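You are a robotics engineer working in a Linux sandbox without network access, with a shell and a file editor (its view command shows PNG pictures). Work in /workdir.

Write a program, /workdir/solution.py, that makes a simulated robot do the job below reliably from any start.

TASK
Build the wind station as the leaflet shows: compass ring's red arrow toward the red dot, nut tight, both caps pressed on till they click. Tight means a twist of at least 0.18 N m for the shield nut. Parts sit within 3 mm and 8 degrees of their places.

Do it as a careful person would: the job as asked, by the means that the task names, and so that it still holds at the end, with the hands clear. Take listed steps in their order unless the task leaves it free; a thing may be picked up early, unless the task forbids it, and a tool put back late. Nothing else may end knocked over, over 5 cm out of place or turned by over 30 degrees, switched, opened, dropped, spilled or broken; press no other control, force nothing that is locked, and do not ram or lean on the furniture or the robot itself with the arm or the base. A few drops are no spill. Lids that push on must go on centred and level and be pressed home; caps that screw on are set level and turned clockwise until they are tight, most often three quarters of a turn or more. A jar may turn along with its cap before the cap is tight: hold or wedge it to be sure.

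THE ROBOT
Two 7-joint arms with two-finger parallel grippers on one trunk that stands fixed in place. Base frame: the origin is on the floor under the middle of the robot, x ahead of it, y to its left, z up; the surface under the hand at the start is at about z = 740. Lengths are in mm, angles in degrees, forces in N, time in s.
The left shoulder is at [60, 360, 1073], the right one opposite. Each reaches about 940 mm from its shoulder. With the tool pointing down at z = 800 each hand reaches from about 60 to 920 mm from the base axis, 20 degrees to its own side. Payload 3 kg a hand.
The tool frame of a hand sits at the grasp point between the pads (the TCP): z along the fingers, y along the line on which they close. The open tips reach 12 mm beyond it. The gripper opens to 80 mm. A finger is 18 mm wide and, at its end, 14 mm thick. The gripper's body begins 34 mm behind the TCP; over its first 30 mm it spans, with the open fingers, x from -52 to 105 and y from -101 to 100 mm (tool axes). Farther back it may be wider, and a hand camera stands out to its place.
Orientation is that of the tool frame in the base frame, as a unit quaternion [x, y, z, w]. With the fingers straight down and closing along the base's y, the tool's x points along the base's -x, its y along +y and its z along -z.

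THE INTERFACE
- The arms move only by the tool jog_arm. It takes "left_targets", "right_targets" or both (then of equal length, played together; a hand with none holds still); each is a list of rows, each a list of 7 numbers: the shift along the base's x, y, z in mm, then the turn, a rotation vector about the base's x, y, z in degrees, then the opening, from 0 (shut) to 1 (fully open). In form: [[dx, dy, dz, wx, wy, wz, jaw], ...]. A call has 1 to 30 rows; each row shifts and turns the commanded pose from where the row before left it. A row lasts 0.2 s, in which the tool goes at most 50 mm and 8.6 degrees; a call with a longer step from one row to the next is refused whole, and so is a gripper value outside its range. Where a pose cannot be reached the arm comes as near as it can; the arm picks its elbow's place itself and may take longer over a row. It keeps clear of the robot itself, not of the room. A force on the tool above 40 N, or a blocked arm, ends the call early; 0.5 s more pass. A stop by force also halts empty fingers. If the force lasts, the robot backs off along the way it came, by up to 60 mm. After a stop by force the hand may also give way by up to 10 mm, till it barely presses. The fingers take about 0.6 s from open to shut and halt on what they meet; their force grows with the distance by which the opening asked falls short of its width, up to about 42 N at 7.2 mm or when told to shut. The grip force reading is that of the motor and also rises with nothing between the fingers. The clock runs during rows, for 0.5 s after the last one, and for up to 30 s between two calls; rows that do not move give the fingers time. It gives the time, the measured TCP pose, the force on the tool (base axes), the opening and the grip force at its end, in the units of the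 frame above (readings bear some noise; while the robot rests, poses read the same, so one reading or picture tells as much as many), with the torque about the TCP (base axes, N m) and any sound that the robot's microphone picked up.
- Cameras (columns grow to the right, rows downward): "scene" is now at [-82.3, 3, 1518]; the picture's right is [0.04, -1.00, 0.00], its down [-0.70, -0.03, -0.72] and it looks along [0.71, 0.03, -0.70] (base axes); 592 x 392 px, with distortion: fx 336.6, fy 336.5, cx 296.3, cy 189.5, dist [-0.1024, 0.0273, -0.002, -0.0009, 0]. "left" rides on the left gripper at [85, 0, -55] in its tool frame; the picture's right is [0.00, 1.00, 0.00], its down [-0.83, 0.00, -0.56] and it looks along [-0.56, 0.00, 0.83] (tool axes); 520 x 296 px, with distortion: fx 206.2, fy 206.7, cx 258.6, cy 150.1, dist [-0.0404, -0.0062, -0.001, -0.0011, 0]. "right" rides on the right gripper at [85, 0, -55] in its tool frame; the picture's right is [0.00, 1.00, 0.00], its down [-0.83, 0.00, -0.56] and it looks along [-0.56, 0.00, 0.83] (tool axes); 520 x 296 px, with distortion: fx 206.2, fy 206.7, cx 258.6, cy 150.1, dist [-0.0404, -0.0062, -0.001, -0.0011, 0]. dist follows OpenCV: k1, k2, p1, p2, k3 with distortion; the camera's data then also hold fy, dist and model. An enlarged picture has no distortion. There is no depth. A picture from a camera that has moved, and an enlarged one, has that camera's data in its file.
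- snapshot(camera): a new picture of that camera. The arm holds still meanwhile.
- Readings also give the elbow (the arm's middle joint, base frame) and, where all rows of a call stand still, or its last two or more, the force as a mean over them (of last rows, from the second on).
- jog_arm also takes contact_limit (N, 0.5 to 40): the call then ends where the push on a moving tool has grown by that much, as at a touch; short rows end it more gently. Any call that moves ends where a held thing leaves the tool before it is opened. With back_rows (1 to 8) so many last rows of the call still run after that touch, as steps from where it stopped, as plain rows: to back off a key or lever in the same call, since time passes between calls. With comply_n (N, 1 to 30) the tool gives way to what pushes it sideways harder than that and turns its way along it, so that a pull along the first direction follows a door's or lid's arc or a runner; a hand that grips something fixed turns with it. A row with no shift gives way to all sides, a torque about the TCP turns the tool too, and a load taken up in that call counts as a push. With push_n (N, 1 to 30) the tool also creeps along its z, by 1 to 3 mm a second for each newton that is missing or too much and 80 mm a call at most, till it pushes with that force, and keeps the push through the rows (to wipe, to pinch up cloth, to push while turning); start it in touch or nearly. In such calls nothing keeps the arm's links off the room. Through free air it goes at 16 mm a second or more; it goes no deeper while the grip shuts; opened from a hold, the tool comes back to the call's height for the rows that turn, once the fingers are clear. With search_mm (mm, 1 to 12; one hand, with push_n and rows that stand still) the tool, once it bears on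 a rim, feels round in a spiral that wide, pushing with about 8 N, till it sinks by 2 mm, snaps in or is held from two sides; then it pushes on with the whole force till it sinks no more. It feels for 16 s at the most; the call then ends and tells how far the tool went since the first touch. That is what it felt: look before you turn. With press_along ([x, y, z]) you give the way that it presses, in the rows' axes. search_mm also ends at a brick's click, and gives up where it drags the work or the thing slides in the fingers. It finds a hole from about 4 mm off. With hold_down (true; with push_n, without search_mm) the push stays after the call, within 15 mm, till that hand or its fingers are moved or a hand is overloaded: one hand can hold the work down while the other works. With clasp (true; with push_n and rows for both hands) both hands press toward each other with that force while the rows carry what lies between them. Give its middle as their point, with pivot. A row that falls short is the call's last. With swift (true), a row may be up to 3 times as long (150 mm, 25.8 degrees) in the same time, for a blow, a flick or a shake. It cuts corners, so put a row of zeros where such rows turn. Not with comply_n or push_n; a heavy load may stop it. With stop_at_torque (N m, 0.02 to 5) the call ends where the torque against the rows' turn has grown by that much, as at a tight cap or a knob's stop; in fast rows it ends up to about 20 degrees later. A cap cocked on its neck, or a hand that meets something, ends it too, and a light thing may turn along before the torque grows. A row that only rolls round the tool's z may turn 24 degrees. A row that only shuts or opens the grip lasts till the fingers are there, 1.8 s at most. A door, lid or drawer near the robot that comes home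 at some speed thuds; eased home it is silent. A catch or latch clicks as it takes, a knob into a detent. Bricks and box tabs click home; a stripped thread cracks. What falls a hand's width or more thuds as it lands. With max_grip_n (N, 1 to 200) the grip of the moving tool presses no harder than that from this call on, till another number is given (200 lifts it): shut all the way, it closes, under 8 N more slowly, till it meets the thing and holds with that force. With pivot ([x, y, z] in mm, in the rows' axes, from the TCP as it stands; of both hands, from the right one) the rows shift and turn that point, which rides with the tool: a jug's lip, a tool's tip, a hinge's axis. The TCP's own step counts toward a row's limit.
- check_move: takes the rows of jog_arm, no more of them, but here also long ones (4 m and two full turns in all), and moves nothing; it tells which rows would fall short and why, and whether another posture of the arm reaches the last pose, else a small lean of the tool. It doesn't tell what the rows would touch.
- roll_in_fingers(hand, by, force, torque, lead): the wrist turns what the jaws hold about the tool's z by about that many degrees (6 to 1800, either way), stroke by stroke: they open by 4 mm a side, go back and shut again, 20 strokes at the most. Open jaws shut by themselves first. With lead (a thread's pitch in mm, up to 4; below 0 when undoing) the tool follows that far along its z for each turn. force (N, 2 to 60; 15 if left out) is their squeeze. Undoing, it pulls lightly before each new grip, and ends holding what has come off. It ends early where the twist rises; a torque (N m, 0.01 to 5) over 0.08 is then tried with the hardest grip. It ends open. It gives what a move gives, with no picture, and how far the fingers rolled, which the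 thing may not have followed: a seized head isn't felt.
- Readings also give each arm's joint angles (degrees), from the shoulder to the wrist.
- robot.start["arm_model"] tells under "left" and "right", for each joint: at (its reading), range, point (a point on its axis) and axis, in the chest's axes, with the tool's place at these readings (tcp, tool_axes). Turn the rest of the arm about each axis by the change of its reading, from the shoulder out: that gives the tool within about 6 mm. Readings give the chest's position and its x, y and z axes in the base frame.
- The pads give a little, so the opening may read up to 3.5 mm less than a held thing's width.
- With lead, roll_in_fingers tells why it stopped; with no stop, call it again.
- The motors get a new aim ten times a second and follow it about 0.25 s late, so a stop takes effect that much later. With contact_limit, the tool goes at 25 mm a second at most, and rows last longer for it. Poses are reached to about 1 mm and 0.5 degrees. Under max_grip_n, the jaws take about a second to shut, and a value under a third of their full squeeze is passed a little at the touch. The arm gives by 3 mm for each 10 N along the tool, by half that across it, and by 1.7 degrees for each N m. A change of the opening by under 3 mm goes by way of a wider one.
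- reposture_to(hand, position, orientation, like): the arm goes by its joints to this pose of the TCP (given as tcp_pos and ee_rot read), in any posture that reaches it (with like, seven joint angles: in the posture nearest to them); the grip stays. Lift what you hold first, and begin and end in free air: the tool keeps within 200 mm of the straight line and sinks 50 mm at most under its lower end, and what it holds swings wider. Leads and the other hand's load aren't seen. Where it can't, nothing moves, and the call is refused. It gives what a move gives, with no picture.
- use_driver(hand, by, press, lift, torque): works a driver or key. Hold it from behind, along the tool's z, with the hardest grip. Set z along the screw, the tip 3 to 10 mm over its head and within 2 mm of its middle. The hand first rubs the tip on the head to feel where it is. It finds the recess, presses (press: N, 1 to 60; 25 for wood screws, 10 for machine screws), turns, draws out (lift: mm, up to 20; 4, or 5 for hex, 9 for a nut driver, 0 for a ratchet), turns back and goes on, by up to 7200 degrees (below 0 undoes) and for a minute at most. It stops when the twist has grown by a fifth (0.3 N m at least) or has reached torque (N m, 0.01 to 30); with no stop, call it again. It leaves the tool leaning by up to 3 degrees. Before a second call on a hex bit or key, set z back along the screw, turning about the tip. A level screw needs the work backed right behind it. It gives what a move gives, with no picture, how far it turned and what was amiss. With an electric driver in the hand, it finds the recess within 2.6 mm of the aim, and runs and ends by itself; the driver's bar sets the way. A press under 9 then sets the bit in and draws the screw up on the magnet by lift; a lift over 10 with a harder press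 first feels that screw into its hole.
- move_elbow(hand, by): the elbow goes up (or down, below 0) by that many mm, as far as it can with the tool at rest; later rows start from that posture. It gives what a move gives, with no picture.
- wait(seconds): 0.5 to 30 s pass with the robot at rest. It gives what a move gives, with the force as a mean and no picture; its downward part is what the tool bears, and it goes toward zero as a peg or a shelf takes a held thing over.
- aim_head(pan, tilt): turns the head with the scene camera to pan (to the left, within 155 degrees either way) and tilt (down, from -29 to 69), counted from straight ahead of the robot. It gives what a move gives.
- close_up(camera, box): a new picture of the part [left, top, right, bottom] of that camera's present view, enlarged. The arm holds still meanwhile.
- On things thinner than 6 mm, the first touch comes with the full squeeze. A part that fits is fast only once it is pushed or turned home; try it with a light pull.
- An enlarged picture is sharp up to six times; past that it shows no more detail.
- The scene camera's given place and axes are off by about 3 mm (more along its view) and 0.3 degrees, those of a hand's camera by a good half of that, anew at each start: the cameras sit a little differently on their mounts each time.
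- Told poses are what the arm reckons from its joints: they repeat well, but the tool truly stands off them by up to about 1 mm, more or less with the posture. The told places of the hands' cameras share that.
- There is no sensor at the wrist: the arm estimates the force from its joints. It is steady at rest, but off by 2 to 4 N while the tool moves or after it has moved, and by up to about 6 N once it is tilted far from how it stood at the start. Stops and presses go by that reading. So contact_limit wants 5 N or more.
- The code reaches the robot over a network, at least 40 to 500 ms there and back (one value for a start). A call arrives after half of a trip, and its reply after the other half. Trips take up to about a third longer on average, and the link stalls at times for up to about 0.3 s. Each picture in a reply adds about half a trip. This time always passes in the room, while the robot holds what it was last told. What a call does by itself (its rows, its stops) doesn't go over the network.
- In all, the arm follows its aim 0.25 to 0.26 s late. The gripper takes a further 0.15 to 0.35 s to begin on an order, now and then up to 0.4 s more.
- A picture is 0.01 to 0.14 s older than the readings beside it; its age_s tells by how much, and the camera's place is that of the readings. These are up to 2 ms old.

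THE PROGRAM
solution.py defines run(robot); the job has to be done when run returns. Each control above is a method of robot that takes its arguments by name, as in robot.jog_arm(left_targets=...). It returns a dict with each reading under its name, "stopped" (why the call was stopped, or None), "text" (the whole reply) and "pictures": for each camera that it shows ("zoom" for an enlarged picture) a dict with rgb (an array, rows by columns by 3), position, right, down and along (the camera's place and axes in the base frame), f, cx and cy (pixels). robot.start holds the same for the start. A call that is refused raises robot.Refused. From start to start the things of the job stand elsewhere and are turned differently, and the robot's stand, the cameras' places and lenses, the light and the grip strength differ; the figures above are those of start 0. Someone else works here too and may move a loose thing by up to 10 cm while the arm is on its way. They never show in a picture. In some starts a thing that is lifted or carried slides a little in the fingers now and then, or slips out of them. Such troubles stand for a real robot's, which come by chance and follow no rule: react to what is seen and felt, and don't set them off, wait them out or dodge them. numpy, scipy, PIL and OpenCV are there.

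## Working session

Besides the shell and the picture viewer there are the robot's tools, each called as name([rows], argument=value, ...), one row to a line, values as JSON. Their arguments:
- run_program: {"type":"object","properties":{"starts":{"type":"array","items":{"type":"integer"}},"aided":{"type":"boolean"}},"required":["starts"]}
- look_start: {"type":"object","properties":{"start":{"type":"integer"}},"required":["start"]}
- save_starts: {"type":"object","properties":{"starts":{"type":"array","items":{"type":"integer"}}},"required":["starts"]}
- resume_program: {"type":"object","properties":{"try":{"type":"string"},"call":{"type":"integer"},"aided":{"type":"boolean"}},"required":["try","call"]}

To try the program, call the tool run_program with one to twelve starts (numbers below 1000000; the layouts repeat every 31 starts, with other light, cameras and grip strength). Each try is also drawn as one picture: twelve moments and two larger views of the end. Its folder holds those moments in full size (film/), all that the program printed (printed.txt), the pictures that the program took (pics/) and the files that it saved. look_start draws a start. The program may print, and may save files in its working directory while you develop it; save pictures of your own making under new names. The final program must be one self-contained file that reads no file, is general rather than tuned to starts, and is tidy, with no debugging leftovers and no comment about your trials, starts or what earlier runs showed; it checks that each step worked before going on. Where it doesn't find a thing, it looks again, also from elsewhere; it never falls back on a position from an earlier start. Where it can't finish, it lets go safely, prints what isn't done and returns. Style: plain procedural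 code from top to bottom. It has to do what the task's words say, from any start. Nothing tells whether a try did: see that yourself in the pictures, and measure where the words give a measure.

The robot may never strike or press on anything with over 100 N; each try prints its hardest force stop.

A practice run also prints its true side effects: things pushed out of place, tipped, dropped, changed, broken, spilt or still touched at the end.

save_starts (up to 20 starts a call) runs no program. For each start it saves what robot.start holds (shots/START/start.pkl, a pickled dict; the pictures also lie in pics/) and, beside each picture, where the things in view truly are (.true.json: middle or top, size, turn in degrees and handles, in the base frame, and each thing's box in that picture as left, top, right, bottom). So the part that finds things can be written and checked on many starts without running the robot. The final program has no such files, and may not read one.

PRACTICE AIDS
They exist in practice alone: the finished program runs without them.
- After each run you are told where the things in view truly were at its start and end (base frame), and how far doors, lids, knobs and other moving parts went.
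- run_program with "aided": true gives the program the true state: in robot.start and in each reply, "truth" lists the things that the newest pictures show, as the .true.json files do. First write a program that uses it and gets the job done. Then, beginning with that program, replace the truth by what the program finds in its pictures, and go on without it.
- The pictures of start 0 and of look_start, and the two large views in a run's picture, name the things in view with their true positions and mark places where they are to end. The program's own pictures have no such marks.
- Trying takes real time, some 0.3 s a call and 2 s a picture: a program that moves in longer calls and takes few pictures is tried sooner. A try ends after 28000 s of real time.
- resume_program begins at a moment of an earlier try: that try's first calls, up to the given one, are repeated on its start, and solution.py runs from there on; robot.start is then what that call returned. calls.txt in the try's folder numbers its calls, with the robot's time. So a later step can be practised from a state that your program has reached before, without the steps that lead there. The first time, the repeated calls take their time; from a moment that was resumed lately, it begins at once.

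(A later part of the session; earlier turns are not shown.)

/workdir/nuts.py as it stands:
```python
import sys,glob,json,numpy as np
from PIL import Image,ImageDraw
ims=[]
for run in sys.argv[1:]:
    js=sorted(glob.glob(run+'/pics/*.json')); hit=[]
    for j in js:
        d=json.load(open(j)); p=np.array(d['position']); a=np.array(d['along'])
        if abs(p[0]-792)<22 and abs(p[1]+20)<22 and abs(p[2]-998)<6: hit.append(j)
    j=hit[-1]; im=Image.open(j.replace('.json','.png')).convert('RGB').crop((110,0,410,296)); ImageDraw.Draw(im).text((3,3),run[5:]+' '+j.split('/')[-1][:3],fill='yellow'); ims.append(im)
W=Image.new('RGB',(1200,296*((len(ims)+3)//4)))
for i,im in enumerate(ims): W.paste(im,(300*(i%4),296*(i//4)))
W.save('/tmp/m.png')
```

run_program(starts=[217000,220019,223027,226023,229033,232042,235059,238070,241079,244089,247099,250078])

```text
start 217000: the program ran to its end; ended at 1056 s after 472 calls; force stops 0; side effects: none; picture: runs/057_start217000/film.png
truly, at the start (base frame, mm): spindle bearing middle [636.0, 63.0, 753.0], turned -98.0 degrees; spindle bearing middle [629.0, 14.0, 753.0], turned -98.0 degrees; rotor hub middle [624.0, 155.0, 752.0], turned -76.0 degrees; wind scoop middle [709.0, 313.0, 775.0], turned 102.0 degrees; wind scoop middle [782.0, 328.0, 775.0], turned 102.0 degrees; wind scoop middle [855.0, 344.0, 775.0], turned 102.0 degrees; compass ring middle [627.0, -185.0, 745.0], turned -45.0 degrees; vane hub middle [658.0, -304.0, 752.0], turned -79.0 degrees; vane tail middle [962.0, -305.0, 785.0], turned -106.0 degrees; vane pointer middle [907.0, -277.0, 768.0], turned -106.0 degrees; shield plate middle [717.0, 106.0, 751.0], turned -82.0 degrees; shield plate middle [731.0, -36.0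, 751.0], turned -78.0 degrees; shield plate middle [730.0, -131.0, 751.0], turned -103.0 degrees; shield roof middle [824.0, -305.0, 751.0], turned -104.0 degrees; spindle cap middle [621.0, -35.0, 758.0], turned -98.0 degrees; spindle cap middle [614.0, -85.0, 758.0], turned -98.0 degrees
truly, at the end (base frame, mm): spindle bearing middle [830.0, 102.0, 809.0], turned -94.0 degrees; spindle bearing middle [829.0, -168.0, 809.0], turned -136.0 degrees; rotor hub middle [826.0, 105.0, 825.0], turned 149.0 degrees; wind scoop middle [883.0, 124.0, 836.0], turned 29.0 degrees; wind scoop middle [785.0, 137.0, 836.0], turned 149.0 degrees; wind scoop middle [823.0, 46.0, 836.0], turned -91.0 degrees; compass ring middle [828.0, -167.0, 783.0], turned 90.0 degrees; vane hub middle [829.0, -168.0, 825.0], turned -88.0 degrees; vane tail middle [831.0, -226.0, 846.0], turned -88.0 degrees; vane pointer middle [828.0, -121.0, 829.0], turned 92.0 degrees; shield plate middle [829.0, -32.0, 812.0], turned -97.0 degrees; shield plate middle [830.0, -33.0, 794.0], turned -79.0 degrees; shield plate middle [830.0, -32.0, 776.0], turned -102.0 degrees; shield roof middle [830.0, -32.0, 830.0], turned -90.0 degrees; spindle cap middle [830.0, 103.0, 846.0], turned -84.0 degrees; spindle cap middle [829.0, -167.0, 846.0], turned -39.0 degrees
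The nut is tight: it stands fast under 0.58 N m.
A cap has clicked home.
A cap has clicked home.
The wind station is built.

start 220019: the program ran to its end; ended at 1018 s after 459 calls; force stops 0; side effects: none; picture: runs/057_start220019/film.png
truly, at the start (base frame, mm): spindle bearing middle [649.0, 73.0, 753.0], turned -101.0 degrees; spindle bearing middle [639.0, 24.0, 753.0], turned -101.0 degrees; rotor hub middle [734.0, 225.0, 752.0], turned -73.0 degrees; wind scoop middle [823.0, 234.0, 775.0], turned 123.0 degrees; wind scoop middle [886.0, 274.0, 775.0], turned 123.0 degrees; wind scoop middle [949.0, 315.0, 775.0], turned 123.0 degrees; compass ring middle [635.0, -178.0, 745.0], turned -53.0 degrees; vane hub middle [614.0, -305.0, 752.0], turned -94.0 degrees; vane tail middle [820.0, -394.0, 785.0], turned -97.0 degrees; vane pointer middle [762.0, -374.0, 768.0], turned -97.0 degrees; shield plate middle [729.0, 72.0, 751.0], turned -89.0 degrees; shield plate middle [727.0, -41.0, 751.0], turned -93.0 degrees; shield plate middle [725.0, -153.0, 751.0], turned -93.0 degrees; shield roof middle [682.0, -281.0, 751.0], turned -98.0 degrees; spindle cap middle [629.0, -25.0, 758.0], turned -101.0 degrees; spindle cap middle [619.0, -74.0, 758.0], turned -101.0 degrees
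truly, at the end (base frame, mm): spindle bearing middle [830.0, 102.0, 809.0], turned -106.0 degrees; spindle bearing middle [829.0, -168.0, 809.0], turned -124.0 degrees; rotor hub middle [834.0, 104.0, 825.0], turned 28.0 degrees; wind scoop middle [822.0, 45.0, 836.0], turned -92.0 degrees; wind scoop middle [883.0, 122.0, 836.0], turned 28.0 degrees; wind scoop middle [786.0, 137.0, 836.0], turned 148.0 degrees; compass ring middle [829.0, -169.0, 783.0], turned 90.0 degrees; vane hub middle [829.0, -169.0, 825.0], turned -91.0 degrees; vane tail middle [829.0, -227.0, 846.0], turned -91.0 degrees; vane pointer middle [830.0, -122.0, 829.0], turned 89.0 degrees; shield plate middle [830.0, -33.0, 812.0], turned -104.0 degrees; shield plate middle [829.0, -34.0, 794.0], turned -93.0 degrees; shield plate middle [830.0, -34.0, 776.0], turned -93.0 degrees; shield roof middle [829.0, -34.0, 830.0], turned -84.0 degrees; spindle cap middle [830.0, 101.0, 846.0], turned -86.0 degrees; spindle cap middle [829.0, -169.0, 846.0], turned -117.0 degrees
The nut is tight: it stands fast under 0.64 N m.
Trouble with the vane hub: the vane hub is not where it was
A cap has clicked home.
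A cap has clicked home.
The wind station is built.

start 223027: the program ran to its end; ended at 971 s after 466 calls; force stops 0; side effects: none; picture: runs/057_start223027/film.png
truly, at the start (base frame, mm): spindle bearing middle [624.0, 34.0, 753.0], turned -90.0 degrees; spindle bearing middle [623.0, -16.0, 753.0], turned -90.0 degrees; rotor hub middle [752.0, 190.0, 752.0], turned -92.0 degrees; wind scoop middle [810.0, 308.0, 775.0], turned 119.0 degrees; wind scoop middle [876.0, 345.0, 775.0], turned 119.0 degrees; wind scoop middle [941.0, 381.0, 775.0], turned 119.0 degrees; compass ring middle [646.0, -201.0, 745.0], turned -61.0 degrees; vane hub middle [644.0, -314.0, 752.0], turned -92.0 degrees; vane tail middle [892.0, -279.0, 785.0], turned -87.0 degrees; vane pointer middle [831.0, -270.0, 768.0], turned -88.0 degrees; shield plate middle [724.0, 92.0, 751.0], turned -72.0 degrees; shield plate middle [706.0, -11.0, 751.0], turned -109.0 degrees; shield plate middle [694.0, -102.0, 751.0], turned -89.0 degrees; shield roof middle [753.0, -278.0, 751.0], turned -93.0 degrees; spindle cap middle [623.0, -66.0, 758.0], turned -90.0 degrees; spindle cap middle [623.0, -116.0, 758.0], turned -90.0 degrees
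truly, at the end (base frame, mm): spindle bearing middle [829.0, 102.0, 809.0], turned -70.0 degrees; spindle bearing middle [828.0, -168.0, 809.0], turned -39.0 degrees; rotor hub middle [833.0, 104.0, 825.0], turned 32.0 degrees; wind scoop middle [880.0, 126.0, 836.0], turned 32.0 degrees; wind scoop middle [782.0, 134.0, 836.0], turned 152.0 degrees; wind scoop middle [824.0, 45.0, 836.0], turned -88.0 degrees; compass ring middle [829.0, -168.0, 783.0], turned 90.0 degrees; vane hub middle [829.0, -168.0, 825.0], turned -91.0 degrees; vane tail middle [828.0, -227.0, 846.0], turned -91.0 degrees; vane pointer middle [829.0, -122.0, 829.0], turned 89.0 degrees; shield plate middle [829.0, -33.0, 812.0], turned -89.0 degrees; shield plate middle [829.0, -33.0, 794.0], turned -125.0 degrees; shield plate middle [829.0, -33.0, 776.0], turned -44.0 degrees; shield roof middle [828.0, -33.0, 830.0], turned -82.0 degrees; spindle cap middle [829.0, 102.0, 846.0], turned -76.0 degrees; spindle cap middle [828.0, -168.0, 846.0], turned -76.0 degrees
The nut is tight: it stands fast under 0.77 N m.
A cap has clicked home.
A cap has clicked home.
The wind station is built.

start 226023: the program ran to its end; ended at 1078 s after 462 calls; force stops 0; side effects: none; picture: runs/057_start226023/film.png
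truly, at the start (base frame, mm): spindle bearing middle [622.0, 71.0, 753.0], turned -84.0 degrees; spindle bearing middle [628.0, 21.0, 753.0], turned -84.0 degrees; rotor hub middle [673.0, 156.0, 752.0], turned -75.0 degrees; wind scoop middle [637.0, 278.0, 775.0], turned 105.0 degrees; wind scoop middle [709.0, 298.0, 775.0], turned 105.0 degrees; wind scoop middle [781.0, 318.0, 775.0], turned 105.0 degrees; compass ring middle [638.0, -157.0, 745.0], turned -82.0 degrees; vane hub middle [619.0, -336.0, 752.0], turned -120.0 degrees; vane tail middle [962.0, -385.0, 785.0], turned -93.0 degrees; vane pointer middle [903.0, -370.0, 768.0], turned -93.0 degrees; shield plate middle [725.0, 48.0, 751.0], turned -92.0 degrees; shield plate middle [730.0, -40.0, 751.0], turned -95.0 degrees; shield plate middle [733.0, -175.0, 751.0], turned -85.0 degrees; shield roof middle [807.0, -294.0, 751.0], turned -89.0 degrees; spindle cap middle [633.0, -29.0, 758.0], turned -84.0 degrees; spindle cap middle [638.0, -79.0, 758.0], turned -84.0 degrees
truly, at the end (base frame, mm): spindle bearing middle [828.0, 101.0, 809.0], turned -88.0 degrees; spindle bearing middle [828.0, -169.0, 809.0], turned -30.0 degrees; rotor hub middle [828.0, 96.0, 825.0], turned -90.0 degrees; wind scoop middle [880.0, 124.0, 836.0], turned 30.0 degrees; wind scoop middle [822.0, 44.0, 836.0], turned -90.0 degrees; wind scoop middle [782.0, 134.0, 836.0], turned 150.0 degrees; compass ring middle [828.0, -170.0, 783.0], turned 90.0 degrees; vane hub middle [828.0, -169.0, 825.0], turned -91.0 degrees; vane tail middle [828.0, -228.0, 846.0], turned -91.0 degrees; vane pointer middle [829.0, -123.0, 829.0], turned 89.0 degrees; shield plate middle [828.0, -34.0, 812.0], turned -108.0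 degrees; shield plate middle [828.0, -34.0, 794.0], turned -95.0 degrees; shield plate middle [828.0, -34.0, 776.0], turned -86.0 degrees; shield roof middle [828.0, -34.0, 830.0], turned -74.0 degrees; spindle cap middle [828.0, 101.0, 846.0], turned -69.0 degrees; spindle cap middle [828.0, -169.0, 846.0], turned -54.0 degrees
Trouble with the third plate: the shield plate is not where it was
The nut is tight: it stands fast under 0.56 N m.
A cap has clicked home.
A cap has clicked home.
The wind station is built.

start 229033: the program ran to its end; ended at 891 s after 475 calls; force stops 0; side effects: none; picture: runs/057_start229033/film.png
truly, at the start (base frame, mm): spindle bearing middle [602.0, 63.0, 753.0], turned -87.0 degrees; spindle bearing middle [605.0, 13.0, 753.0], turned -87.0 degrees; rotor hub middle [633.0, 148.0, 752.0], turned -108.0 degrees; wind scoop middle [755.0, 371.0, 775.0], turned 61.0 degrees; wind scoop middle [820.0, 334.0, 775.0], turned 61.0 degrees; wind scoop middle [886.0, 298.0, 775.0], turned 61.0 degrees; compass ring middle [634.0, -174.0, 745.0], turned -58.0 degrees; vane hub middle [647.0, -317.0, 752.0], turned -73.0 degrees; vane tail middle [924.0, -357.0, 785.0], turned -53.0 degrees; vane pointer middle [868.0, -383.0, 768.0], turned -53.0 degrees; shield plate middle [725.0, 113.0, 751.0], turned -85.0 degrees; shield plate middle [716.0, -13.0, 751.0], turned -109.0 degrees; shield plate middle [727.0, -158.0, 751.0], turned -88.0 degrees; shield roof middle [759.0, -272.0, 751.0], turned -65.0 degrees; spindle cap middle [607.0, -37.0, 758.0], turned -87.0 degrees; spindle cap middle [609.0, -87.0, 758.0], turned -87.0 degrees
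truly, at the end (base frame, mm): spindle bearing middle [831.0, 103.0, 809.0], turned -76.0 degrees; spindle bearing middle [830.0, -168.0, 809.0], turned -127.0 degrees; rotor hub middle [831.0, 98.0, 825.0], turned -91.0 degrees; wind scoop middle [884.0, 124.0, 836.0], turned 29.0 degrees; wind scoop middle [823.0, 46.0, 836.0], turned -91.0 degrees; wind scoop middle [786.0, 137.0, 836.0], turned 149.0 degrees; compass ring middle [830.0, -167.0, 783.0], turned 90.0 degrees; vane hub middle [830.0, -167.0, 825.0], turned -91.0 degrees; vane tail middle [829.0, -226.0, 846.0], turned -91.0 degrees; vane pointer middle [831.0, -121.0, 829.0], turned 89.0 degrees; shield plate middle [831.0, -32.0, 812.0], turned -101.0 degrees; shield plate middle [831.0, -32.0, 794.0], turned -124.0 degrees; shield plate middle [831.0, -32.0, 776.0], turned -89.0 degrees; shield roof middle [831.0, -32.0, 830.0], turned -51.0 degrees; spindle cap middle [831.0, 103.0, 846.0], turned -73.0 degrees; spindle cap middle [830.0, -167.0, 846.0], turned -72.0 degrees
The nut is tight: it stands fast under 0.65 N m.
A cap has clicked home.
A cap has clicked home.
The wind station is built.

start 232042: the program ran to its end; ended at 921 s after 456 calls; force stops 0; side effects: none; picture: runs/057_start232042/film.png
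truly, at the start (base frame, mm): spindle bearing middle [645.0, 46.0, 753.0], turned -96.0 degrees; spindle bearing middle [640.0, -4.0, 753.0], turned -96.0 degrees; rotor hub middle [666.0, 172.0, 752.0], turned -94.0 degrees; wind scoop middle [793.0, 305.0, 775.0], turned 118.0 degrees; wind scoop middle [859.0, 340.0, 775.0], turned 118.0 degrees; wind scoop middle [926.0, 375.0, 775.0], turned 118.0 degrees; compass ring middle [628.0, -197.0, 745.0], turned -66.0 degrees; vane hub middle [622.0, -286.0, 752.0], turned -59.0 degrees; vane tail middle [895.0, -319.0, 785.0], turned -92.0 degrees; vane pointer middle [836.0, -305.0, 768.0], turned -92.0 degrees; shield plate middle [727.0, 91.0, 751.0], turned -96.0 degrees; shield plate middle [728.0, -20.0, 751.0], turned -93.0 degrees; shield plate middle [721.0, -163.0, 751.0], turned -94.0 degrees; shield roof middle [746.0, -285.0, 751.0], turned -90.0 degrees; spindle cap middle [635.0, -54.0, 758.0], turned -96.0 degrees; spindle cap middle [630.0, -103.0, 758.0], turned -96.0 degrees
truly, at the end (base frame, mm): spindle bearing middle [829.0, 102.0, 809.0], turned -80.0 degrees; spindle bearing middle [829.0, -168.0, 809.0], turned -43.0 degrees; rotor hub middle [834.0, 105.0, 825.0], turned 31.0 degrees; wind scoop middle [881.0, 126.0, 836.0], turned 31.0 degrees; wind scoop middle [783.0, 135.0, 836.0], turned 151.0 degrees; wind scoop middle [824.0, 45.0, 836.0], turned -89.0 degrees; compass ring middle [829.0, -167.0, 783.0], turned 90.0 degrees; vane hub middle [829.0, -168.0, 825.0], turned -90.0 degrees; vane tail middle [830.0, -226.0, 846.0], turned -90.0 degrees; vane pointer middle [830.0, -121.0, 829.0], turned 90.0 degrees; shield plate middle [829.0, -33.0, 812.0], turned -112.0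 degrees; shield plate middle [829.0, -32.0, 794.0], turned -93.0 degrees; shield plate middle [829.0, -32.0, 776.0], turned -94.0 degrees; shield roof middle [829.0, -33.0, 830.0], turned -76.0 degrees; spindle cap middle [830.0, 102.0, 846.0], turned -81.0 degrees; spindle cap middle [829.0, -168.0, 846.0], turned -51.0 degrees
The nut is tight: it stands fast under 0.39 N m.
A cap has clicked home.
A cap has clicked home.
The wind station is built.

start 235059: the program ran to its end; ended at 1289 s after 540 calls; force stops 0; side effects: none; picture: runs/057_start235059/film.png
truly, at the start (base frame, mm): spindle bearing middle [631.0, 50.0, 753.0], turned -84.0 degrees; spindle bearing middle [637.0, 0.0, 753.0], turned -84.0 degrees; rotor hub middle [721.0, 201.0, 752.0], turned -79.0 degrees; wind scoop middle [751.0, 327.0, 775.0], turned 109.0 degrees; wind scoop middle [821.0, 352.0, 775.0], turned 109.0 degrees; wind scoop middle [892.0, 377.0, 775.0], turned 109.0 degrees; compass ring middle [637.0, -188.0, 745.0], turned -26.0 degrees; vane hub middle [636.0, -292.0, 752.0], turned -109.0 degrees; vane tail middle [913.0, -316.0, 785.0], turned -100.0 degrees; vane pointer middle [856.0, -294.0, 768.0], turned -101.0 degrees; shield plate middle [735.0, 73.0, 751.0], turned -84.0 degrees; shield plate middle [726.0, -26.0, 751.0], turned -82.0 degrees; shield plate middle [723.0, -170.0, 751.0], turned -85.0 degrees; shield roof middle [762.0, -271.0, 751.0], turned -82.0 degrees; spindle cap middle [643.0, -50.0, 758.0], turned -84.0 degrees; spindle cap middle [648.0, -99.0, 758.0], turned -84.0 degrees
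truly, at the end (base frame, mm): spindle bearing middle [829.0, 101.0, 809.0], turned -65.0 degrees; spindle bearing middle [829.0, -169.0, 809.0], turned -29.0 degrees; rotor hub middle [825.0, 103.0, 825.0], turned 149.0 degrees; wind scoop middle [882.0, 123.0, 836.0], turned 29.0 degrees; wind scoop middle [784.0, 136.0, 836.0], turned 149.0 degrees; wind scoop middle [822.0, 44.0, 836.0], turned -91.0 degrees; compass ring middle [828.0, -169.0, 783.0], turned 90.0 degrees; vane hub middle [828.0, -169.0, 825.0], turned -90.0 degrees; vane tail middle [829.0, -228.0, 846.0], turned -90.0 degrees; vane pointer middle [828.0, -123.0, 829.0], turned 90.0 degrees; shield plate middle [829.0, -34.0, 812.0], turned -99.0 degrees; shield plate middle [829.0, -34.0, 794.0], turned -83.0 degrees; shield plate middle [829.0, -34.0, 776.0], turned -86.0 degrees; shield roof middle [829.0, -34.0, 830.0], turned -67.0 degrees; spindle cap middle [829.0, 101.0, 846.0], turned -69.0 degrees; spindle cap middle [828.0, -169.0, 846.0], turned -54.0 degrees
The nut is tight: it stands fast under 0.71 N m.
A cap has clicked home.
A cap has clicked home.
Trouble with the pointer: a move of the right hand was stopped in row 8 (right hand): the held thing left the tool; the commanded pose is now the measured one
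The wind station is built.

start 238070: the program ran to its end; ended at 910 s after 435 calls; force stops 0; side effects: none; picture: runs/057_start238070/film.png
truly, at the start (base frame, mm): spindle bearing middle [609.0, 58.0, 753.0], turned -81.0 degrees; spindle bearing middle [617.0, 8.0, 753.0], turned -81.0 degrees; rotor hub middle [651.0, 160.0, 752.0], turned -65.0 degrees; wind scoop middle [780.0, 290.0, 775.0], turned 94.0 degrees; wind scoop middle [855.0, 294.0, 775.0], turned 93.0 degrees; wind scoop middle [930.0, 299.0, 775.0], turned 93.0 degrees; compass ring middle [629.0, -198.0, 745.0], turned -62.0 degrees; vane hub middle [628.0, -298.0, 752.0], turned -70.0 degrees; vane tail middle [862.0, -404.0, 785.0], turned -61.0 degrees; vane pointer middle [804.0, -423.0, 768.0], turned -61.0 degrees; shield plate middle [719.0, 66.0, 751.0], turned -86.0 degrees; shield plate middle [718.0, -39.0, 751.0], turned -69.0 degrees; shield plate middle [726.0, -146.0, 751.0], turned -106.0 degrees; shield roof middle [798.0, -260.0, 751.0], turned -90.0 degrees; spindle cap middle [624.0, -41.0, 758.0], turned -81.0 degrees; spindle cap middle [632.0, -90.0, 758.0], turned -81.0 degrees
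truly, at the end (base frame, mm): spindle bearing middle [829.0, 99.0, 809.0], turned -58.0 degrees; spindle bearing middle [828.0, -171.0, 809.0], turned -40.0 degrees; rotor hub middle [825.0, 101.0, 825.0], turned 150.0 degrees; wind scoop middle [881.0, 122.0, 836.0], turned 30.0 degrees; wind scoop middle [783.0, 133.0, 836.0], turned 150.0 degrees; wind scoop middle [822.0, 42.0, 836.0], turned -90.0 degrees; compass ring middle [828.0, -170.0, 783.0], turned 90.0 degrees; vane hub middle [828.0, -171.0, 825.0], turned -90.0 degrees; vane tail middle [829.0, -229.0, 846.0], turned -90.0 degrees; vane pointer middle [829.0, -125.0, 829.0], turned 90.0 degrees; shield plate middle [828.0, -36.0, 812.0], turned -102.0 degrees; shield plate middle [828.0, -36.0, 794.0], turned -69.0 degrees; shield plate middle [829.0, -35.0, 776.0], turned -106.0 degrees; shield roof middle [828.0, -36.0, 830.0], turned -76.0 degrees; spindle cap middle [829.0, 99.0, 846.0], turned -66.0 degrees; spindle cap middle [828.0, -171.0, 846.0], turned -36.0 degrees
The nut is tight: it stands fast under 0.61 N m.
A cap has clicked home.
A cap has clicked home.
The wind station is built.

start 241079: the program ran to its end; ended at 1110 s after 500 calls; force stops 0; side effects: none; picture: runs/057_start241079/film.png
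truly, at the start (base frame, mm): spindle bearing middle [643.0, 82.0, 753.0], turned -95.0 degrees; spindle bearing middle [638.0, 32.0, 753.0], turned -95.0 degrees; rotor hub middle [660.0, 155.0, 752.0], turned -90.0 degrees; wind scoop middle [645.0, 296.0, 775.0], turned 76.0 degrees; wind scoop middle [718.0, 278.0, 775.0], turned 76.0 degrees; wind scoop middle [791.0, 259.0, 775.0], turned 76.0 degrees; compass ring middle [648.0, -157.0, 745.0], turned -38.0 degrees; vane hub middle [632.0, -286.0, 752.0], turned -75.0 degrees; vane tail middle [935.0, -397.0, 785.0], turned -89.0 degrees; vane pointer middle [875.0, -386.0, 768.0], turned -89.0 degrees; shield plate middle [726.0, 74.0, 751.0], turned -87.0 degrees; shield plate middle [724.0, -22.0, 751.0], turned -90.0 degrees; shield plate middle [737.0, -130.0, 751.0], turned -89.0 degrees; shield roof middle [756.0, -290.0, 751.0], turned -62.0 degrees; spindle cap middle [634.0, -18.0, 758.0], turned -95.0 degrees; spindle cap middle [629.0, -68.0, 758.0], turned -95.0 degrees
truly, at the end (base frame, mm): spindle bearing middle [828.0, 101.0, 809.0], turned -93.0 degrees; spindle bearing middle [827.0, -170.0, 809.0], turned -132.0 degrees; rotor hub middle [824.0, 102.0, 825.0], turned 149.0 degrees; wind scoop middle [880.0, 122.0, 836.0], turned 29.0 degrees; wind scoop middle [783.0, 135.0, 836.0], turned 149.0 degrees; wind scoop middle [821.0, 43.0, 836.0], turned -91.0 degrees; compass ring middle [827.0, -170.0, 783.0], turned 90.0 degrees; vane hub middle [828.0, -170.0, 825.0], turned -90.0 degrees; vane tail middle [828.0, -228.0, 846.0], turned -90.0 degrees; vane pointer middle [828.0, -123.0, 829.0], turned 90.0 degrees; shield plate middle [827.0, -34.0, 812.0], turned -103.0 degrees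; shield plate middle [827.0, -34.0, 794.0], turned -91.0 degrees; shield plate middle [828.0, -34.0, 776.0], turned -90.0 degrees; shield roof middle [827.0, -35.0, 830.0], turned -48.0 degrees; spindle cap middle [828.0, 100.0, 846.0], turned -80.0 degrees; spindle cap middle [827.0, -170.0, 846.0], turned -51.0 degrees
The nut is tight: it stands fast under 0.60 N m.
A cap has clicked home.
A cap has clicked home.
The wind station is built.

start 244089: the program ran to its end; ended at 1202 s after 574 calls; force stops 0; side effects: none; picture: runs/057_start244089/film.png
truly, at the start (base frame, mm): spindle bearing middle [604.0, 68.0, 753.0], turned -92.0 degrees; spindle bearing middle [603.0, 18.0, 753.0], turned -92.0 degrees; rotor hub middle [641.0, 154.0, 752.0], turned -119.0 degrees; wind scoop middle [785.0, 362.0, 775.0], turned 52.0 degrees; wind scoop middle [844.0, 316.0, 775.0], turned 52.0 degrees; wind scoop middle [903.0, 270.0, 775.0], turned 52.0 degrees; compass ring middle [647.0, -183.0, 745.0], turned -57.0 degrees; vane hub middle [607.0, -313.0, 752.0], turned -109.0 degrees; vane tail middle [919.0, -391.0, 785.0], turned -71.0 degrees; vane pointer middle [859.0, -399.0, 768.0], turned -71.0 degrees; shield plate middle [713.0, 59.0, 751.0], turned -85.0 degrees; shield plate middle [729.0, -27.0, 751.0], turned -82.0 degrees; shield plate middle [732.0, -128.0, 751.0], turned -89.0 degrees; shield roof middle [696.0, -288.0, 751.0], turned -85.0 degrees; spindle cap middle [601.0, -32.0, 758.0], turned -92.0 degrees; spindle cap middle [600.0, -82.0, 758.0], turned -92.0 degrees
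truly, at the end (base frame, mm): spindle bearing middle [832.0, 101.0, 809.0], turned -76.0 degrees; spindle bearing middle [830.0, -169.0, 809.0], turned -130.0 degrees; rotor hub middle [836.0, 103.0, 825.0], turned 30.0 degrees; wind scoop middle [884.0, 124.0, 836.0], turned 30.0 degrees; wind scoop middle [786.0, 134.0, 836.0], turned 150.0 degrees; wind scoop middle [825.0, 44.0, 836.0], turned -90.0 degrees; compass ring middle [830.0, -169.0, 783.0], turned 90.0 degrees; vane hub middle [831.0, -169.0, 825.0], turned -89.0 degrees; vane tail middle [831.0, -228.0, 846.0], turned -89.0 degrees; vane pointer middle [830.0, -123.0, 829.0], turned 90.0 degrees; shield plate middle [831.0, -34.0, 812.0], turned -100.0 degrees; shield plate middle [831.0, -34.0, 794.0], turned -43.0 degrees; shield plate middle [831.0, -34.0, 776.0], turned -92.0 degrees; shield roof middle [831.0, -34.0, 830.0], turned -70.0 degrees; spindle cap middle [832.0, 101.0, 846.0], turned -77.0 degrees; spindle cap middle [830.0, -169.0, 846.0], turned -47.0 degrees
Trouble with the second plate: the shield plate is not where it was
The nut is tight: it stands fast under 0.47 N m.
Trouble with the compass ring: a move of the right hand was stopped in row 5 (right hand): the held thing left the tool; the commanded pose is now the measured one
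A cap has clicked home.
A cap has clicked home.
Trouble with the tail: the tail has slid too far in the fingers
Trouble with the tail: a move of the right hand was stopped in row 10 (right hand): the held thing left the tool; the commanded pose is now the measured one
The wind station is built.

start 247099: the program ran to its end; ended at 971 s after 507 calls; force stops 0; side effects: none; picture: runs/057_start247099/film.png
truly, at the start (base frame, mm): spindle bearing middle [633.0, 74.0, 753.0], turned -98.0 degrees; spindle bearing middle [626.0, 24.0, 753.0], turned -98.0 degrees; rotor hub middle [715.0, 201.0, 752.0], turned -92.0 degrees; wind scoop middle [769.0, 354.0, 775.0], turned 73.0 degrees; wind scoop middle [841.0, 333.0, 775.0], turned 73.0 degrees; wind scoop middle [913.0, 311.0, 775.0], turned 73.0 degrees; compass ring middle [634.0, -171.0, 745.0], turned -35.0 degrees; vane hub middle [616.0, -285.0, 752.0], turned -74.0 degrees; vane tail middle [819.0, -416.0, 785.0], turned -93.0 degrees; vane pointer middle [760.0, -401.0, 768.0], turned -93.0 degrees; shield plate middle [733.0, 92.0, 751.0], turned -94.0 degrees; shield plate middle [738.0, -9.0, 751.0], turned -88.0 degrees; shield plate middle [723.0, -94.0, 751.0], turned -80.0 degrees; shield roof middle [779.0, -259.0, 751.0], turned -101.0 degrees; spindle cap middle [619.0, -25.0, 758.0], turned -98.0 degrees; spindle cap middle [612.0, -75.0, 758.0], turned -98.0 degrees
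truly, at the end (base frame, mm): spindle bearing middle [829.0, 100.0, 809.0], turned -96.0 degrees; spindle bearing middle [828.0, -170.0, 809.0], turned -120.0 degrees; rotor hub middle [833.0, 102.0, 825.0], turned 31.0 degrees; wind scoop middle [881.0, 123.0, 836.0], turned 31.0 degrees; wind scoop middle [783.0, 133.0, 836.0], turned 151.0 degrees; wind scoop middle [823.0, 43.0, 836.0], turned -89.0 degrees; compass ring middle [828.0, -170.0, 783.0], turned 89.0 degrees; vane hub middle [828.0, -170.0, 825.0], turned -90.0 degrees; vane tail middle [828.0, -229.0, 846.0], turned -90.0 degrees; vane pointer middle [828.0, -124.0, 829.0], turned 90.0 degrees; shield plate middle [828.0, -35.0, 812.0], turned -110.0 degrees; shield plate middle [828.0, -35.0, 794.0], turned -89.0 degrees; shield plate middle [828.0, -35.0, 776.0], turned -82.0 degrees; shield roof middle [828.0, -35.0, 830.0], turned -87.0 degrees; spindle cap middle [829.0, 100.0, 846.0], turned -83.0 degrees; spindle cap middle [828.0, -170.0, 846.0], turned -68.0 degrees
Trouble with the first plate: the shield plate is not where it was
The nut is tight: it stands fast under 0.59 N m.
A cap has clicked home.
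A cap has clicked home.
The wind station is built.

start 250078: the program ran to its end; ended at 1024 s after 450 calls; force stops 0; side effects: none; picture: runs/057_start250078/film.png
truly, at the start (base frame, mm): spindle bearing middle [596.0, 71.0, 753.0], turned -85.0 degrees; spindle bearing middle [600.0, 21.0, 753.0], turned -85.0 degrees; rotor hub middle [613.0, 167.0, 752.0], turned -85.0 degrees; wind scoop middle [665.0, 311.0, 775.0], turned 83.0 degrees; wind scoop middle [740.0, 302.0, 775.0], turned 83.0 degrees; wind scoop middle [814.0, 292.0, 775.0], turned 83.0 degrees; compass ring middle [629.0, -180.0, 745.0], turned -53.0 degrees; vane hub middle [772.0, -390.0, 752.0], turned -59.0 degrees; vane tail middle [928.0, -333.0, 785.0], turned -59.0 degrees; vane pointer middle [870.0, -354.0, 768.0], turned -59.0 degrees; shield plate middle [731.0, 72.0, 751.0], turned -84.0 degrees; shield plate middle [731.0, -25.0, 751.0], turned -81.0 degrees; shield plate middle [736.0, -115.0, 751.0], turned -90.0 degrees; shield roof middle [690.0, -293.0, 751.0], turned -91.0 degrees; spindle cap middle [604.0, -28.0, 758.0], turned -85.0 degrees; spindle cap middle [609.0, -78.0, 758.0], turned -85.0 degrees
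truly, at the end (base frame, mm): spindle bearing middle [829.0, 100.0, 809.0], turned -67.0 degrees; spindle bearing middle [828.0, -170.0, 809.0], turned -123.0 degrees; rotor hub middle [824.0, 103.0, 825.0], turned 149.0 degrees; wind scoop middle [881.0, 122.0, 836.0], turned 29.0 degrees; wind scoop middle [783.0, 134.0, 836.0], turned 149.0 degrees; wind scoop middle [821.0, 44.0, 836.0], turned -91.0 degrees; compass ring middle [828.0, -170.0, 783.0], turned 90.0 degrees; vane hub middle [828.0, -170.0, 825.0], turned -88.0 degrees; vane tail middle [830.0, -228.0, 846.0], turned -88.0 degrees; vane pointer middle [826.0, -123.0, 829.0], turned 92.0 degrees; shield plate middle [828.0, -34.0, 812.0], turned -99.0 degrees; shield plate middle [828.0, -34.0, 794.0], turned -81.0 degrees; shield plate middle [828.0, -34.0, 776.0], turned -91.0 degrees; shield roof middle [828.0, -34.0, 830.0], turned -76.0 degrees; spindle cap middle [829.0, 100.0, 846.0], turned -70.0 degrees; spindle cap middle [828.0, -170.0, 846.0], turned -70.0 degrees
The nut is tight: it stands fast under 0.60 N m.
A cap has clicked home.
A cap has clicked home.
The wind station is built.
```

```bash
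cd /workdir && cmp solution.py solution_057.py && echo same && wc -l solution.py && python3 lint.py; ls runs | tail -20; python3 nuts.py runs/057_start*
```

```text
same
2005 solution.py
unused globals: ['run']
050_start77066
050_start88477
050_start99888
053_start155000
053_start77066
054_start155000
055_start155000
056_start155000
057_start217000
057_start220019
057_start223027
057_start226023
057_start229033
057_start232042
057_start235059
057_start238070
057_start241079
057_start244089
057_start247099
057_start250078
```

View /tmp/m.png

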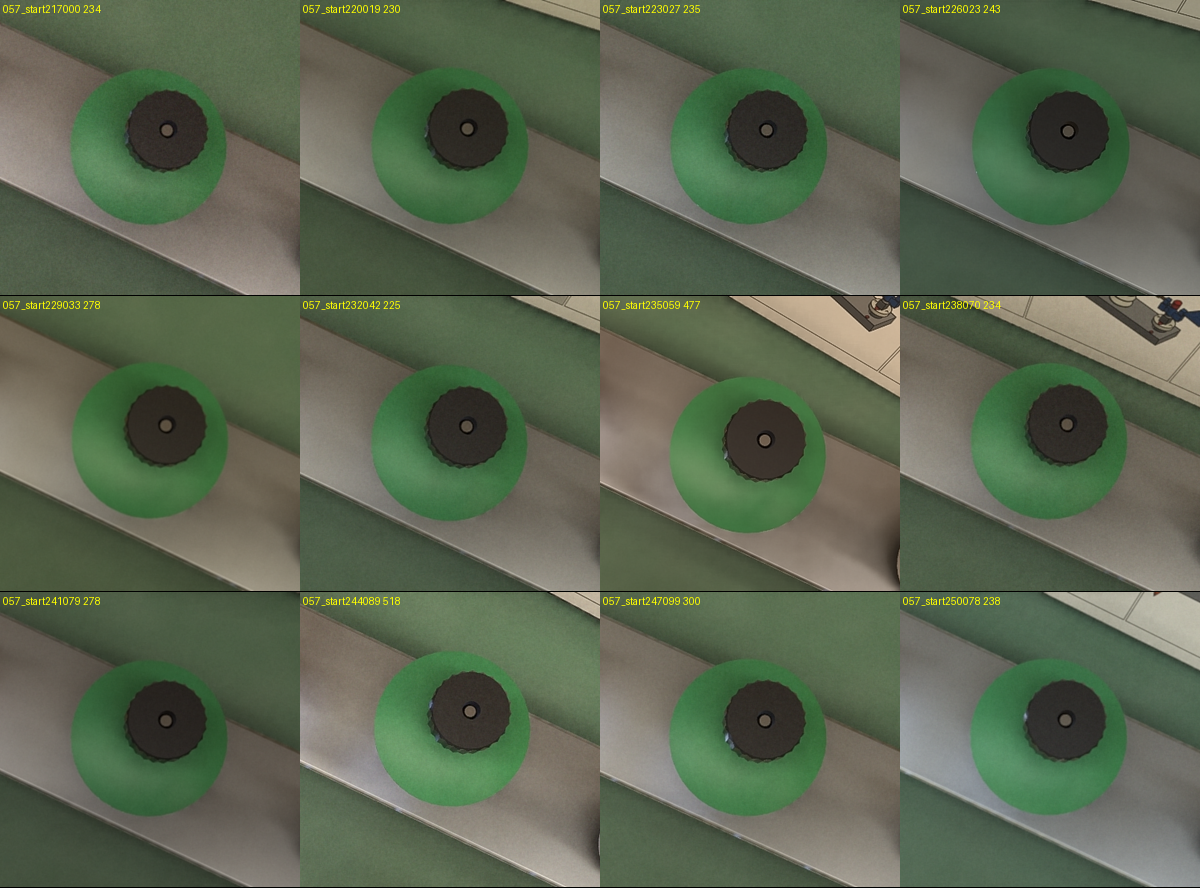

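```bash
cd /workdir && grep -nE "open\(|pickle|imwrite|\.save|truth|import |start [0-9]|run 0|trial|debug|TODO" solution.py; sed -n 1,60p solution.py; ls runs/057_start244089; cat runs/057_start244089/printed.txt
```

```text
7:import functools
8:import itertools
10:import cv2
11:import numpy as np
12:from scipy.spatial import ConvexHull
13:from scipy.spatial.transform import Rotation
"""Builds the wind station in the order of the leaflet.

Every part has a small model made of convex solids. The head camera finds the parts by colour, the hand
cameras fit the models' edges to close-ups, and the hands lean outward so that they reach the far posts.
Lengths are in mm, angles in degrees, poses are 4 x 4 matrices in the base frame.
"""
import functools
import itertools

import cv2
import numpy as np
from scipy.spatial import ConvexHull
from scipy.spatial.transform import Rotation

TABLE, TABLE_FRONT = 740.0, 550.0


class Mishap(Exception):
    """A step did not go as it should have."""


# ---------------------------------------------------------------- poses

def shift(x=0.0, y=0.0, z=0.0):
    pose = np.eye(4)
    pose[:3, 3] = x, y, z
    return pose


def turn(x=0.0, y=0.0, z=0.0):
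    pose = np.eye(4)
    pose[:3, :3] = cv2.Rodrigues(np.radians([x, y, z]))[0]
    return pose


def about(point, angle):
    """A turn round the upright line through the point."""
    return shift(*point) @ turn(z=angle) @ shift(*-point)


def toward(direction):
    """A turn that brings the z axis into the direction."""
    return turn(z=bearing_of(direction)) @ turn(y=np.degrees(np.arctan2(length(direction[:2]), direction[2])))


def raised(pose, height):
    return shift(z=height) @ pose


def at_level(pose, z):
    return raised(pose, max(z - pose[2, 3], 0))


def upright(pose):
    return shift(*pose[:3, 3]) @ turn(z=yaw_of(pose))


def inverse(pose):
    return np.linalg.inv(pose)

calls.txt
film
film.png
pics
printed.txt
solution.py
Trouble with the second plate: the shield plate is not where it was
The nut is tight: it stands fast under 0.47 N m.
Trouble with the compass ring: a move of the right hand was stopped in row 5 (right hand): the held thing left the tool; the commanded pose is now the measured one
A cap has clicked home.
A cap has clicked home.
Trouble with the tail: the tail has slid too far in the fingers
Trouble with the tail: a move of the right hand was stopped in row 10 (right hand): the held thing left the tool; the commanded pose is now the measured one
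The wind station is built.
```

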